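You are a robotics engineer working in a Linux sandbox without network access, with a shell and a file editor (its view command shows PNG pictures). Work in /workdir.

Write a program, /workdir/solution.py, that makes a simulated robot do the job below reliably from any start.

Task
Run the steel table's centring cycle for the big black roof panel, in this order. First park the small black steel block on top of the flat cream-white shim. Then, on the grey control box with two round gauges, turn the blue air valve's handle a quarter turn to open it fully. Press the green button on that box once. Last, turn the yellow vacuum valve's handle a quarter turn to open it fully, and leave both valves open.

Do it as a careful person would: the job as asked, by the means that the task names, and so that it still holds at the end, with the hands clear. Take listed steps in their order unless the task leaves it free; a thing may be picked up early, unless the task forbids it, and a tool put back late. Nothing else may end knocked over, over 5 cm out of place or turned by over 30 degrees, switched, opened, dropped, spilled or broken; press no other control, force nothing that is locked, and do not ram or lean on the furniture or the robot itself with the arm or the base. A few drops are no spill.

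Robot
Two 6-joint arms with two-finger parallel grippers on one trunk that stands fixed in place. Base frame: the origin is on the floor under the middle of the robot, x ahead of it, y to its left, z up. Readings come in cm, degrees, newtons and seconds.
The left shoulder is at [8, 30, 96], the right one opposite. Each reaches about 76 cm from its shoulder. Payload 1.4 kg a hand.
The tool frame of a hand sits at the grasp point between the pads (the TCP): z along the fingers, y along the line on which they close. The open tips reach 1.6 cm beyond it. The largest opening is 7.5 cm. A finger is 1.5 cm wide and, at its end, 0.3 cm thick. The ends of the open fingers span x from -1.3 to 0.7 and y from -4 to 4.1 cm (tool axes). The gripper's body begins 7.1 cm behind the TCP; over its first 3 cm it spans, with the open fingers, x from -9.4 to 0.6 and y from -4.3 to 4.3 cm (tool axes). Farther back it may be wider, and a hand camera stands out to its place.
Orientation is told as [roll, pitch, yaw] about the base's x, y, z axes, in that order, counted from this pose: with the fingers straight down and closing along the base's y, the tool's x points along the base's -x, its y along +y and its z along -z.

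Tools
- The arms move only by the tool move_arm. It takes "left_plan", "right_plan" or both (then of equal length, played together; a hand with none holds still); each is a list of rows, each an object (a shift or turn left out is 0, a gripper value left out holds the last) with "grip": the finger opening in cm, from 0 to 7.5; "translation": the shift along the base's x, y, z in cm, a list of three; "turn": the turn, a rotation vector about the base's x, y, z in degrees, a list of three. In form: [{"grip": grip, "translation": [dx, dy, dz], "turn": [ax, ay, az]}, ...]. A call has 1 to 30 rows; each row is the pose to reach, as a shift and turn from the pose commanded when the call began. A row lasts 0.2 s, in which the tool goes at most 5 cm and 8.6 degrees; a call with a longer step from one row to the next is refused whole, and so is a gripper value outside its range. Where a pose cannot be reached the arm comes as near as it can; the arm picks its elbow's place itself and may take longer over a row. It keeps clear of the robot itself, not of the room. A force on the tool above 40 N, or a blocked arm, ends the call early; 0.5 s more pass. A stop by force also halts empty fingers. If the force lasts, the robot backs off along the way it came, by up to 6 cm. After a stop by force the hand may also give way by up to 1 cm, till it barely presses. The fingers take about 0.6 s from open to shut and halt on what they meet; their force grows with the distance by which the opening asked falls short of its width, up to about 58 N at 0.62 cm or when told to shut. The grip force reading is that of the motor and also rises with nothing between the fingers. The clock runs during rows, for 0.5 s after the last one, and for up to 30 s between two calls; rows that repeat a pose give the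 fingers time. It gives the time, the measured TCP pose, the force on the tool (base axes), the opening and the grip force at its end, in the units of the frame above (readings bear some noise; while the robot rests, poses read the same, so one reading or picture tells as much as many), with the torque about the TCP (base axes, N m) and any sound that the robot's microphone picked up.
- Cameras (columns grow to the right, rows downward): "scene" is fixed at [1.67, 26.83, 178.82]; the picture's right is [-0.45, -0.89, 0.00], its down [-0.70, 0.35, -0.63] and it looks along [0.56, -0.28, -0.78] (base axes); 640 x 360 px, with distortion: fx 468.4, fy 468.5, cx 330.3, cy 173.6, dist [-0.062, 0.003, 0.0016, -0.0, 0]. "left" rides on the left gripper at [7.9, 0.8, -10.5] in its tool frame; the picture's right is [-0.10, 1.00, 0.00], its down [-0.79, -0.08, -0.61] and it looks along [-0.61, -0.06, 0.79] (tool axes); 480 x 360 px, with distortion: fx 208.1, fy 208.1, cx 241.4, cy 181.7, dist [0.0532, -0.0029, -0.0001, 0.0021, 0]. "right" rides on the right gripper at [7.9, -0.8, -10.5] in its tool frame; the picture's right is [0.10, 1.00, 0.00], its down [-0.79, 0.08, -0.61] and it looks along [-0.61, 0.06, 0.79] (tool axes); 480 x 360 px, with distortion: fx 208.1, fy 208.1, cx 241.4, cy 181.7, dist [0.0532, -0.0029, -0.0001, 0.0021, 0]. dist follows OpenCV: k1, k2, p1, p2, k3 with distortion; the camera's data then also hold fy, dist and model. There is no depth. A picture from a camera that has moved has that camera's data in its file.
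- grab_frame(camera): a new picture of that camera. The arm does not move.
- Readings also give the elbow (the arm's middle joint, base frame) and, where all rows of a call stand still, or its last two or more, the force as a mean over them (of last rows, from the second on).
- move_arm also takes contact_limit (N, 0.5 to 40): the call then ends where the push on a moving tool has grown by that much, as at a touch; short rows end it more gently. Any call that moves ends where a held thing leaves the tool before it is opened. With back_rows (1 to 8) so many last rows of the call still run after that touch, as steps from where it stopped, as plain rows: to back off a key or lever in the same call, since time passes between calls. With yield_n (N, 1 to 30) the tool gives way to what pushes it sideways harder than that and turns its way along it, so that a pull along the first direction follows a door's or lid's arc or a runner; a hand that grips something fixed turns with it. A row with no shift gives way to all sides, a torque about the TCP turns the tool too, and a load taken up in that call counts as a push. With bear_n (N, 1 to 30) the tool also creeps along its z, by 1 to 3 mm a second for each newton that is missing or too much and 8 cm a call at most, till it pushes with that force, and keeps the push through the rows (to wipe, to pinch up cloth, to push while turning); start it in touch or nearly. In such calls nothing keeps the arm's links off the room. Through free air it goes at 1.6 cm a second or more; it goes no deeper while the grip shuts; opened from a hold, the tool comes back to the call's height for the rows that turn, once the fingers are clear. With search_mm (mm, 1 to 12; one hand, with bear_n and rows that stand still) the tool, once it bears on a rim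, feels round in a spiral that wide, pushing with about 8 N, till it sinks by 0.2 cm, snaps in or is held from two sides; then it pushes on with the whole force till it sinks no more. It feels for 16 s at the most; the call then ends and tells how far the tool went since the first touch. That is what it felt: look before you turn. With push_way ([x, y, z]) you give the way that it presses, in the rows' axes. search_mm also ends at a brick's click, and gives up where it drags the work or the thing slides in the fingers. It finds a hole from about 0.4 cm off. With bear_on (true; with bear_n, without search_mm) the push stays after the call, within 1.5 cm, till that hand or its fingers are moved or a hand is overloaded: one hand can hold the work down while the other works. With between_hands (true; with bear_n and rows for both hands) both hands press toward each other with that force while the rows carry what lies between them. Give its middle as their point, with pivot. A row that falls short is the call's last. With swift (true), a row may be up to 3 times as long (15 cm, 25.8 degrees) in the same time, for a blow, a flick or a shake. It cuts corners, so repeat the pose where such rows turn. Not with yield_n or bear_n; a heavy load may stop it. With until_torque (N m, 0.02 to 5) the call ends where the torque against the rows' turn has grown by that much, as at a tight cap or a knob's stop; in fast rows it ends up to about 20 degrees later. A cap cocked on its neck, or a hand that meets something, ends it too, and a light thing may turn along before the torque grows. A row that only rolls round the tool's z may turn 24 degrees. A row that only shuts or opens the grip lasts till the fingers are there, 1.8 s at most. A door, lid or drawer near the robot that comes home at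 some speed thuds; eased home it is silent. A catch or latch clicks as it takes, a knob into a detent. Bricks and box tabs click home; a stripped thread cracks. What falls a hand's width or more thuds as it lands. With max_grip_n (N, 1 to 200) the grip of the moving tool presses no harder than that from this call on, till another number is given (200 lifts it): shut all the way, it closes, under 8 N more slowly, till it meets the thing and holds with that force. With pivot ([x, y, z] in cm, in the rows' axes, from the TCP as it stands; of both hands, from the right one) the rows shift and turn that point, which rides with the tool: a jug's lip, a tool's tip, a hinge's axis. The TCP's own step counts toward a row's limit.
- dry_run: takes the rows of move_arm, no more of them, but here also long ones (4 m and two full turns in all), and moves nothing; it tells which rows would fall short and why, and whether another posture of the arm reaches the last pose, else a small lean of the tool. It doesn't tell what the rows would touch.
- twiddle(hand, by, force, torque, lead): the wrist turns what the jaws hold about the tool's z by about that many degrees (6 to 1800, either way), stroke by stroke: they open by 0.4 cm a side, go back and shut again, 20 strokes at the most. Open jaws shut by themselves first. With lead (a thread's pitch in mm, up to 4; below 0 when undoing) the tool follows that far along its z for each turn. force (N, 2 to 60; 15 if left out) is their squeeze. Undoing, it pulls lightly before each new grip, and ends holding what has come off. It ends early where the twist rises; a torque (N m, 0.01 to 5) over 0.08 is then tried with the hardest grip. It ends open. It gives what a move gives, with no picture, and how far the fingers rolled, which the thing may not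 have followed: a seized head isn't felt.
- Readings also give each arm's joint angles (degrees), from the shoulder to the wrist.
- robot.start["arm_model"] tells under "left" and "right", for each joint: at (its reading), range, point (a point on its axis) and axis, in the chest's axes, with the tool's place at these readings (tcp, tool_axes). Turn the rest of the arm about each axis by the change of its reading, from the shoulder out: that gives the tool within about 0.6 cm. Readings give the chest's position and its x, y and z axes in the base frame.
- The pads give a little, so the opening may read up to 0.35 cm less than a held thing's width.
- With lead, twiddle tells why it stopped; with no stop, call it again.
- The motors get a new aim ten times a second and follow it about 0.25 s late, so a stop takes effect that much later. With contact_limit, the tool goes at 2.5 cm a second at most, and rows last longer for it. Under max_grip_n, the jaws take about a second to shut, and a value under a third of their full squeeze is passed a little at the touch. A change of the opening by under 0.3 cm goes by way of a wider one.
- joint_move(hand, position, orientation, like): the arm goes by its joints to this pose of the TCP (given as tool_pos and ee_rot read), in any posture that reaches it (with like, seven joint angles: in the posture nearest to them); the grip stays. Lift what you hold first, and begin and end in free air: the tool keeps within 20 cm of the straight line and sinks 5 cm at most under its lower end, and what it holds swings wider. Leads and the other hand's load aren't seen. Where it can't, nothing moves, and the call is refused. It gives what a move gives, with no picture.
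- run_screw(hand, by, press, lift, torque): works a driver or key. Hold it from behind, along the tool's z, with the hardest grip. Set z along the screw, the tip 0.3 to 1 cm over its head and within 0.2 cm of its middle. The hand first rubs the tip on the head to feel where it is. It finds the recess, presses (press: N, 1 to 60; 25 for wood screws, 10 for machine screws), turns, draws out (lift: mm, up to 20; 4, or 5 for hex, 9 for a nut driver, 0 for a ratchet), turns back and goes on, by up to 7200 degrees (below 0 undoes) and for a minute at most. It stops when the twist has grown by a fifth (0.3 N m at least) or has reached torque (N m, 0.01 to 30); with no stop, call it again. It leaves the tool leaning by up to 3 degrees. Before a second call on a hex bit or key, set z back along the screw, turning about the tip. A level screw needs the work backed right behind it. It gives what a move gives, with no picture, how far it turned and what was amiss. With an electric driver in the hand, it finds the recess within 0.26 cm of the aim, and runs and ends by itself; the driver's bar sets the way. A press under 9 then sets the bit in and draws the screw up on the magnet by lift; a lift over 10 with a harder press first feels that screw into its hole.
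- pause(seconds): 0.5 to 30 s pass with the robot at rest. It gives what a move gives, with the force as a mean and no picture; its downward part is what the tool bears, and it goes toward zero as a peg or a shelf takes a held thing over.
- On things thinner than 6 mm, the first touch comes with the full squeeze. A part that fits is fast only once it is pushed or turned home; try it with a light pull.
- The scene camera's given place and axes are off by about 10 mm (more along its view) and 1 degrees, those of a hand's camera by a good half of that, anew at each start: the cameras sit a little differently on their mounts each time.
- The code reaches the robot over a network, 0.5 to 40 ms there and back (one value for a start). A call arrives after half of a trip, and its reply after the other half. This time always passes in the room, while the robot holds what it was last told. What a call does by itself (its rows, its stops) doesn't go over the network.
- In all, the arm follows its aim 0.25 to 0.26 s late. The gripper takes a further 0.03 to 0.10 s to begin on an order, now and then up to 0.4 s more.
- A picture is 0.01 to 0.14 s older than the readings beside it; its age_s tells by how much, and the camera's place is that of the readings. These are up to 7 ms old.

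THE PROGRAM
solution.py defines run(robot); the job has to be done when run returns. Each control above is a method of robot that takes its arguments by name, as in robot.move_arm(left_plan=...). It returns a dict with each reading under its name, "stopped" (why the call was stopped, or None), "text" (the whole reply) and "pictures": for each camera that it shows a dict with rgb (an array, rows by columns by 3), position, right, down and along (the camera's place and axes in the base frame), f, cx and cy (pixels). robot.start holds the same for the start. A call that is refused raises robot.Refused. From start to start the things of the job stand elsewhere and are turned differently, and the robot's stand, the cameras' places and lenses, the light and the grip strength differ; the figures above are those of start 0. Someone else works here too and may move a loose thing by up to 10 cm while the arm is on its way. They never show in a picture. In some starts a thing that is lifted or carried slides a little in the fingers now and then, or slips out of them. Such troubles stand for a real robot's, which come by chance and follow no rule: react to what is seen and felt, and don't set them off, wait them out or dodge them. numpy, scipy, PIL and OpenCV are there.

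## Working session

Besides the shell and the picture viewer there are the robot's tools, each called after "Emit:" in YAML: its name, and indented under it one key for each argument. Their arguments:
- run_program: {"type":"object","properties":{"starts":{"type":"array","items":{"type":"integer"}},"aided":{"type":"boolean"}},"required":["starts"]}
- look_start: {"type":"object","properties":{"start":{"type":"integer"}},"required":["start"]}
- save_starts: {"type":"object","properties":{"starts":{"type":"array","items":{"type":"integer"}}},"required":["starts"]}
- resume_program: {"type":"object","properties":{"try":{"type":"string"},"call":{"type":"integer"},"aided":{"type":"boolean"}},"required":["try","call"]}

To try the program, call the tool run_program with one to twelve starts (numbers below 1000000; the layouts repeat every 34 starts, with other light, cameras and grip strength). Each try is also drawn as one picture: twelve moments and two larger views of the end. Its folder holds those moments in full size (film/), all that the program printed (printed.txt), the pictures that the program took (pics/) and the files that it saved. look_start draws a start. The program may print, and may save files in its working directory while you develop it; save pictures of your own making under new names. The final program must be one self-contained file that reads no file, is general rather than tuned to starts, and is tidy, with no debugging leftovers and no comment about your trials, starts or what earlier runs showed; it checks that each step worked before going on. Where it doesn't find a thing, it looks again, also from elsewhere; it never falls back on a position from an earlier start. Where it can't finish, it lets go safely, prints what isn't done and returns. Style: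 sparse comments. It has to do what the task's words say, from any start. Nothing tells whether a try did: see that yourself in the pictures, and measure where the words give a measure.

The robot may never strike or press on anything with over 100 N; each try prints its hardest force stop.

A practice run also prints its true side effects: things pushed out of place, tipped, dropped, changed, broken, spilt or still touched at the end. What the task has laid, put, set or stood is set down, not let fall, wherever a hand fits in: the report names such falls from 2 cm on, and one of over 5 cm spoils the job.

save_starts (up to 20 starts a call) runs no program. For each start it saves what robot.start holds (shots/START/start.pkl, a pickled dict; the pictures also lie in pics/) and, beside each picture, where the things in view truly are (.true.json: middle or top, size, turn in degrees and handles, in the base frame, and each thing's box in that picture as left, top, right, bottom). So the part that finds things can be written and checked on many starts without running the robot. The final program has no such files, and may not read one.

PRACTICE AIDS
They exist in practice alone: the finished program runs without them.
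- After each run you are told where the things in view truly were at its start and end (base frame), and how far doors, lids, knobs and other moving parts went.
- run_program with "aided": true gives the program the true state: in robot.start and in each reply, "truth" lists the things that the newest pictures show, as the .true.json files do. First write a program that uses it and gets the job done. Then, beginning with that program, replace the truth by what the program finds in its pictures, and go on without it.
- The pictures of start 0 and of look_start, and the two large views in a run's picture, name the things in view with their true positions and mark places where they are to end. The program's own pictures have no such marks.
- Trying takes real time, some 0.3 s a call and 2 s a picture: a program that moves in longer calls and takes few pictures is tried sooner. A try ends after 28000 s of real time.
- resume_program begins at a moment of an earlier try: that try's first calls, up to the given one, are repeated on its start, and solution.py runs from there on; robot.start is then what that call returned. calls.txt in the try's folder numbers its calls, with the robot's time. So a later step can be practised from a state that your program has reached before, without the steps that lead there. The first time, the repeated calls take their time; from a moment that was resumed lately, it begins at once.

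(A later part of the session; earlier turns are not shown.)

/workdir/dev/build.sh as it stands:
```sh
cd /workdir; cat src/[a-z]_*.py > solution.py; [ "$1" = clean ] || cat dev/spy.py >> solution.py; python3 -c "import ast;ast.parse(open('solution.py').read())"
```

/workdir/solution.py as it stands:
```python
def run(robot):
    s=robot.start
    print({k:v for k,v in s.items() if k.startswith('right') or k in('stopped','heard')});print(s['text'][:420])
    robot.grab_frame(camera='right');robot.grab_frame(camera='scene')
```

Emit:
resume_program:
  try: "046_start170030"
  call: 14

```text
start 170030: the program ran to its end; ended at 48 s after 2 calls; force stops 1, the hardest at 40 N; side effects: none; picture: runs/048_start170030/film.png
truly, at the start (base frame, cm): setting block middle [65.6, 0.1, 91.2], turned 176.0 degrees; nylon shim middle [57.5, 0.4, 90.4], turned -97.0 degrees; air valve middle [63.6, 23.5, 98.7], turned to 0.0 degrees (shut 0.0, open 90.0); green centre button middle [54.5, 25.0, 96.9], slid to -0.0 (shut 0.0, open 0.4); vacuum valve middle [63.6, 14.0, 98.7], turned to 0.0 degrees (shut 0.0, open 90.0); red release button middle [54.5, 20.0, 96.9], slid to -0.0 (shut 0.0, open 0.4); white feed button middle [54.5, 15.0, 96.9], slid to -0.0 (shut 0.0, open 0.4); brass air union middle [63.3, -8.0, 90.9], turned 0.0 degrees; gauge needle middle [72.4, 13.6, 98.0], turned to 0.0 degrees (shut 0.0, open 270.0)
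truly, at the end (base frame, cm): setting block middle [65.6, 0.1, 91.2], turned 176.0 degrees; nylon shim middle [57.5, 0.4, 90.4], turned -97.0 degrees; air valve middle [63.6, 23.5, 98.7], turned to 0.0 degrees (shut 0.0, open 90.0); green centre button middle [54.5, 25.0, 96.9], slid to -0.0 (shut 0.0, open 0.4); vacuum valve middle [63.6, 14.0, 98.7], turned to 0.0 degrees (shut 0.0, open 90.0); brass air union middle [63.3, -8.0, 90.9], turned 0.0 degrees; gauge needle middle [72.4, 13.6, 98.0], turned to 0.0 degrees (shut 0.0, open 270.0); white feed button middle [54.5, 15.0, 96.9], slid to -0.0 (shut 0.0, open 0.4); red release button middle [54.5, 20.0, 96.9], slid to -0.0 (shut 0.0, open 0.4); centring pusher middle [84.7, -32.3, 94.3], slid to 0.0 (shut 0.0, open 4.5)
truly, parts that move: air valve turns from 0 (shut) to 90 (open) degrees: 0 at the start, 0 to 0 on the way, 0 at the end; green centre button slides from 0 (shut) to 4 (open) mm: -0 at the start, -0 to -0 on the way, -0 at the end; vacuum valve turns from 0 (shut) to 90 (open) degrees: 0 at the start, 0 to 0 on the way, 0 at the end; red release button slides from 0 (shut) to 4 (open) mm: -0 at the start, -0 to -0 on the way, -0 at the end; white feed button slides from 0 (shut) to 4 (open) mm: -0 at the start, -0 to -0 on the way, -0 at the end; gauge needle turns from 0 (shut) to 270 (open) degrees: 0 at the start, 0 to 0 on the way, 0 at the end; gauge needle turns from 0 (shut) to 270 (open) degrees: 0 at the start, 0 to 0 on the way, 0 at the end; gauge needle turns from 0 (shut) to 270 (open) degrees: 0 at the start, 0 to 0 on the way, 0 at the end
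{'stopped': 'stopped in row 3 (right hand): the force on the tool passed its limit at 40 N (the readings are from after the stop); the commanded pose is now the measured one', 'right_tool_pos': [64.87, 1.58, 93.09], 'right_ee_rot': [3.2, -54.5, 0.4], 'right_force': [11.4, 7.3, 1.0], 'right_torque': [-0.05, 0.07, 0.03], 'right_opening': 5.2, 'right_finger_force': 0.1, 'right_joint angles': [32.5, 66.6, 0.0, 27.0, 35.3, 112.7, 19.5], 'right_elbow': [28.32, -15.99, 106.26], "right joints allow a turn about the tool's z of": [100.0, -10.0]}
clock: 47.8
left_tool_pos: [32.3, 29.96, 104.71]
left_ee_rot: [0.1, -24.9, -0.4]
left_force: [0.2, 0.6, 0.2]
left_torque: [-0.01, 0.03, -0.02]
left_opening: 7.5
left_finger_force: 0.1
left_joint angles: [0.1, -13.5, 0.0, 101.9, 66.7, 90.0, -0.3]
left_elbow: [1.94, 30.0, 121.4]
right_tool_pos: [64.87, 1.58, 93.09]
right_ee_rot: [3.2, -54.5, 0.4]
right_force: [11.4, 7.3, 1.0]
right_torque: [-0.05, 0.07, 0.03]
right_ope
```

```bash
cd /workdir && sh dev/build.sh clean && md5sum solution.py old/final1.py runs/045_start401/solution.py runs/046_start850032/solution.py && grep -L "^Done" runs/04[56]_*/printed.txt; cat runs/04[56]_*/printed.txt | sort | uniq -c; python3 - <<'E'
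import cv2
im=cv2.imread('/workdir/runs/046_start850032/film.png');cv2.imwrite('/workdir/v/end.png',im[590:])
E
```

```text
5c7e04cf652e0dabb83be82b536fbf89  solution.py
5c7e04cf652e0dabb83be82b536fbf89  old/final1.py
5c7e04cf652e0dabb83be82b536fbf89  runs/045_start401/solution.py
5c7e04cf652e0dabb83be82b536fbf89  runs/046_start850032/solution.py
     24 Done: the block is on the shim, the green button was pressed and both valves are open.
```

View /workdir/v/end.png

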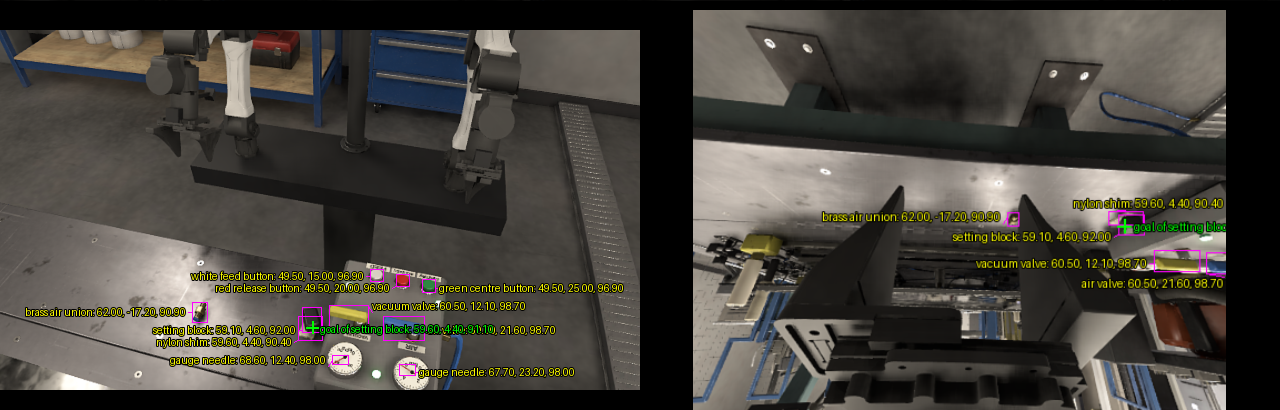

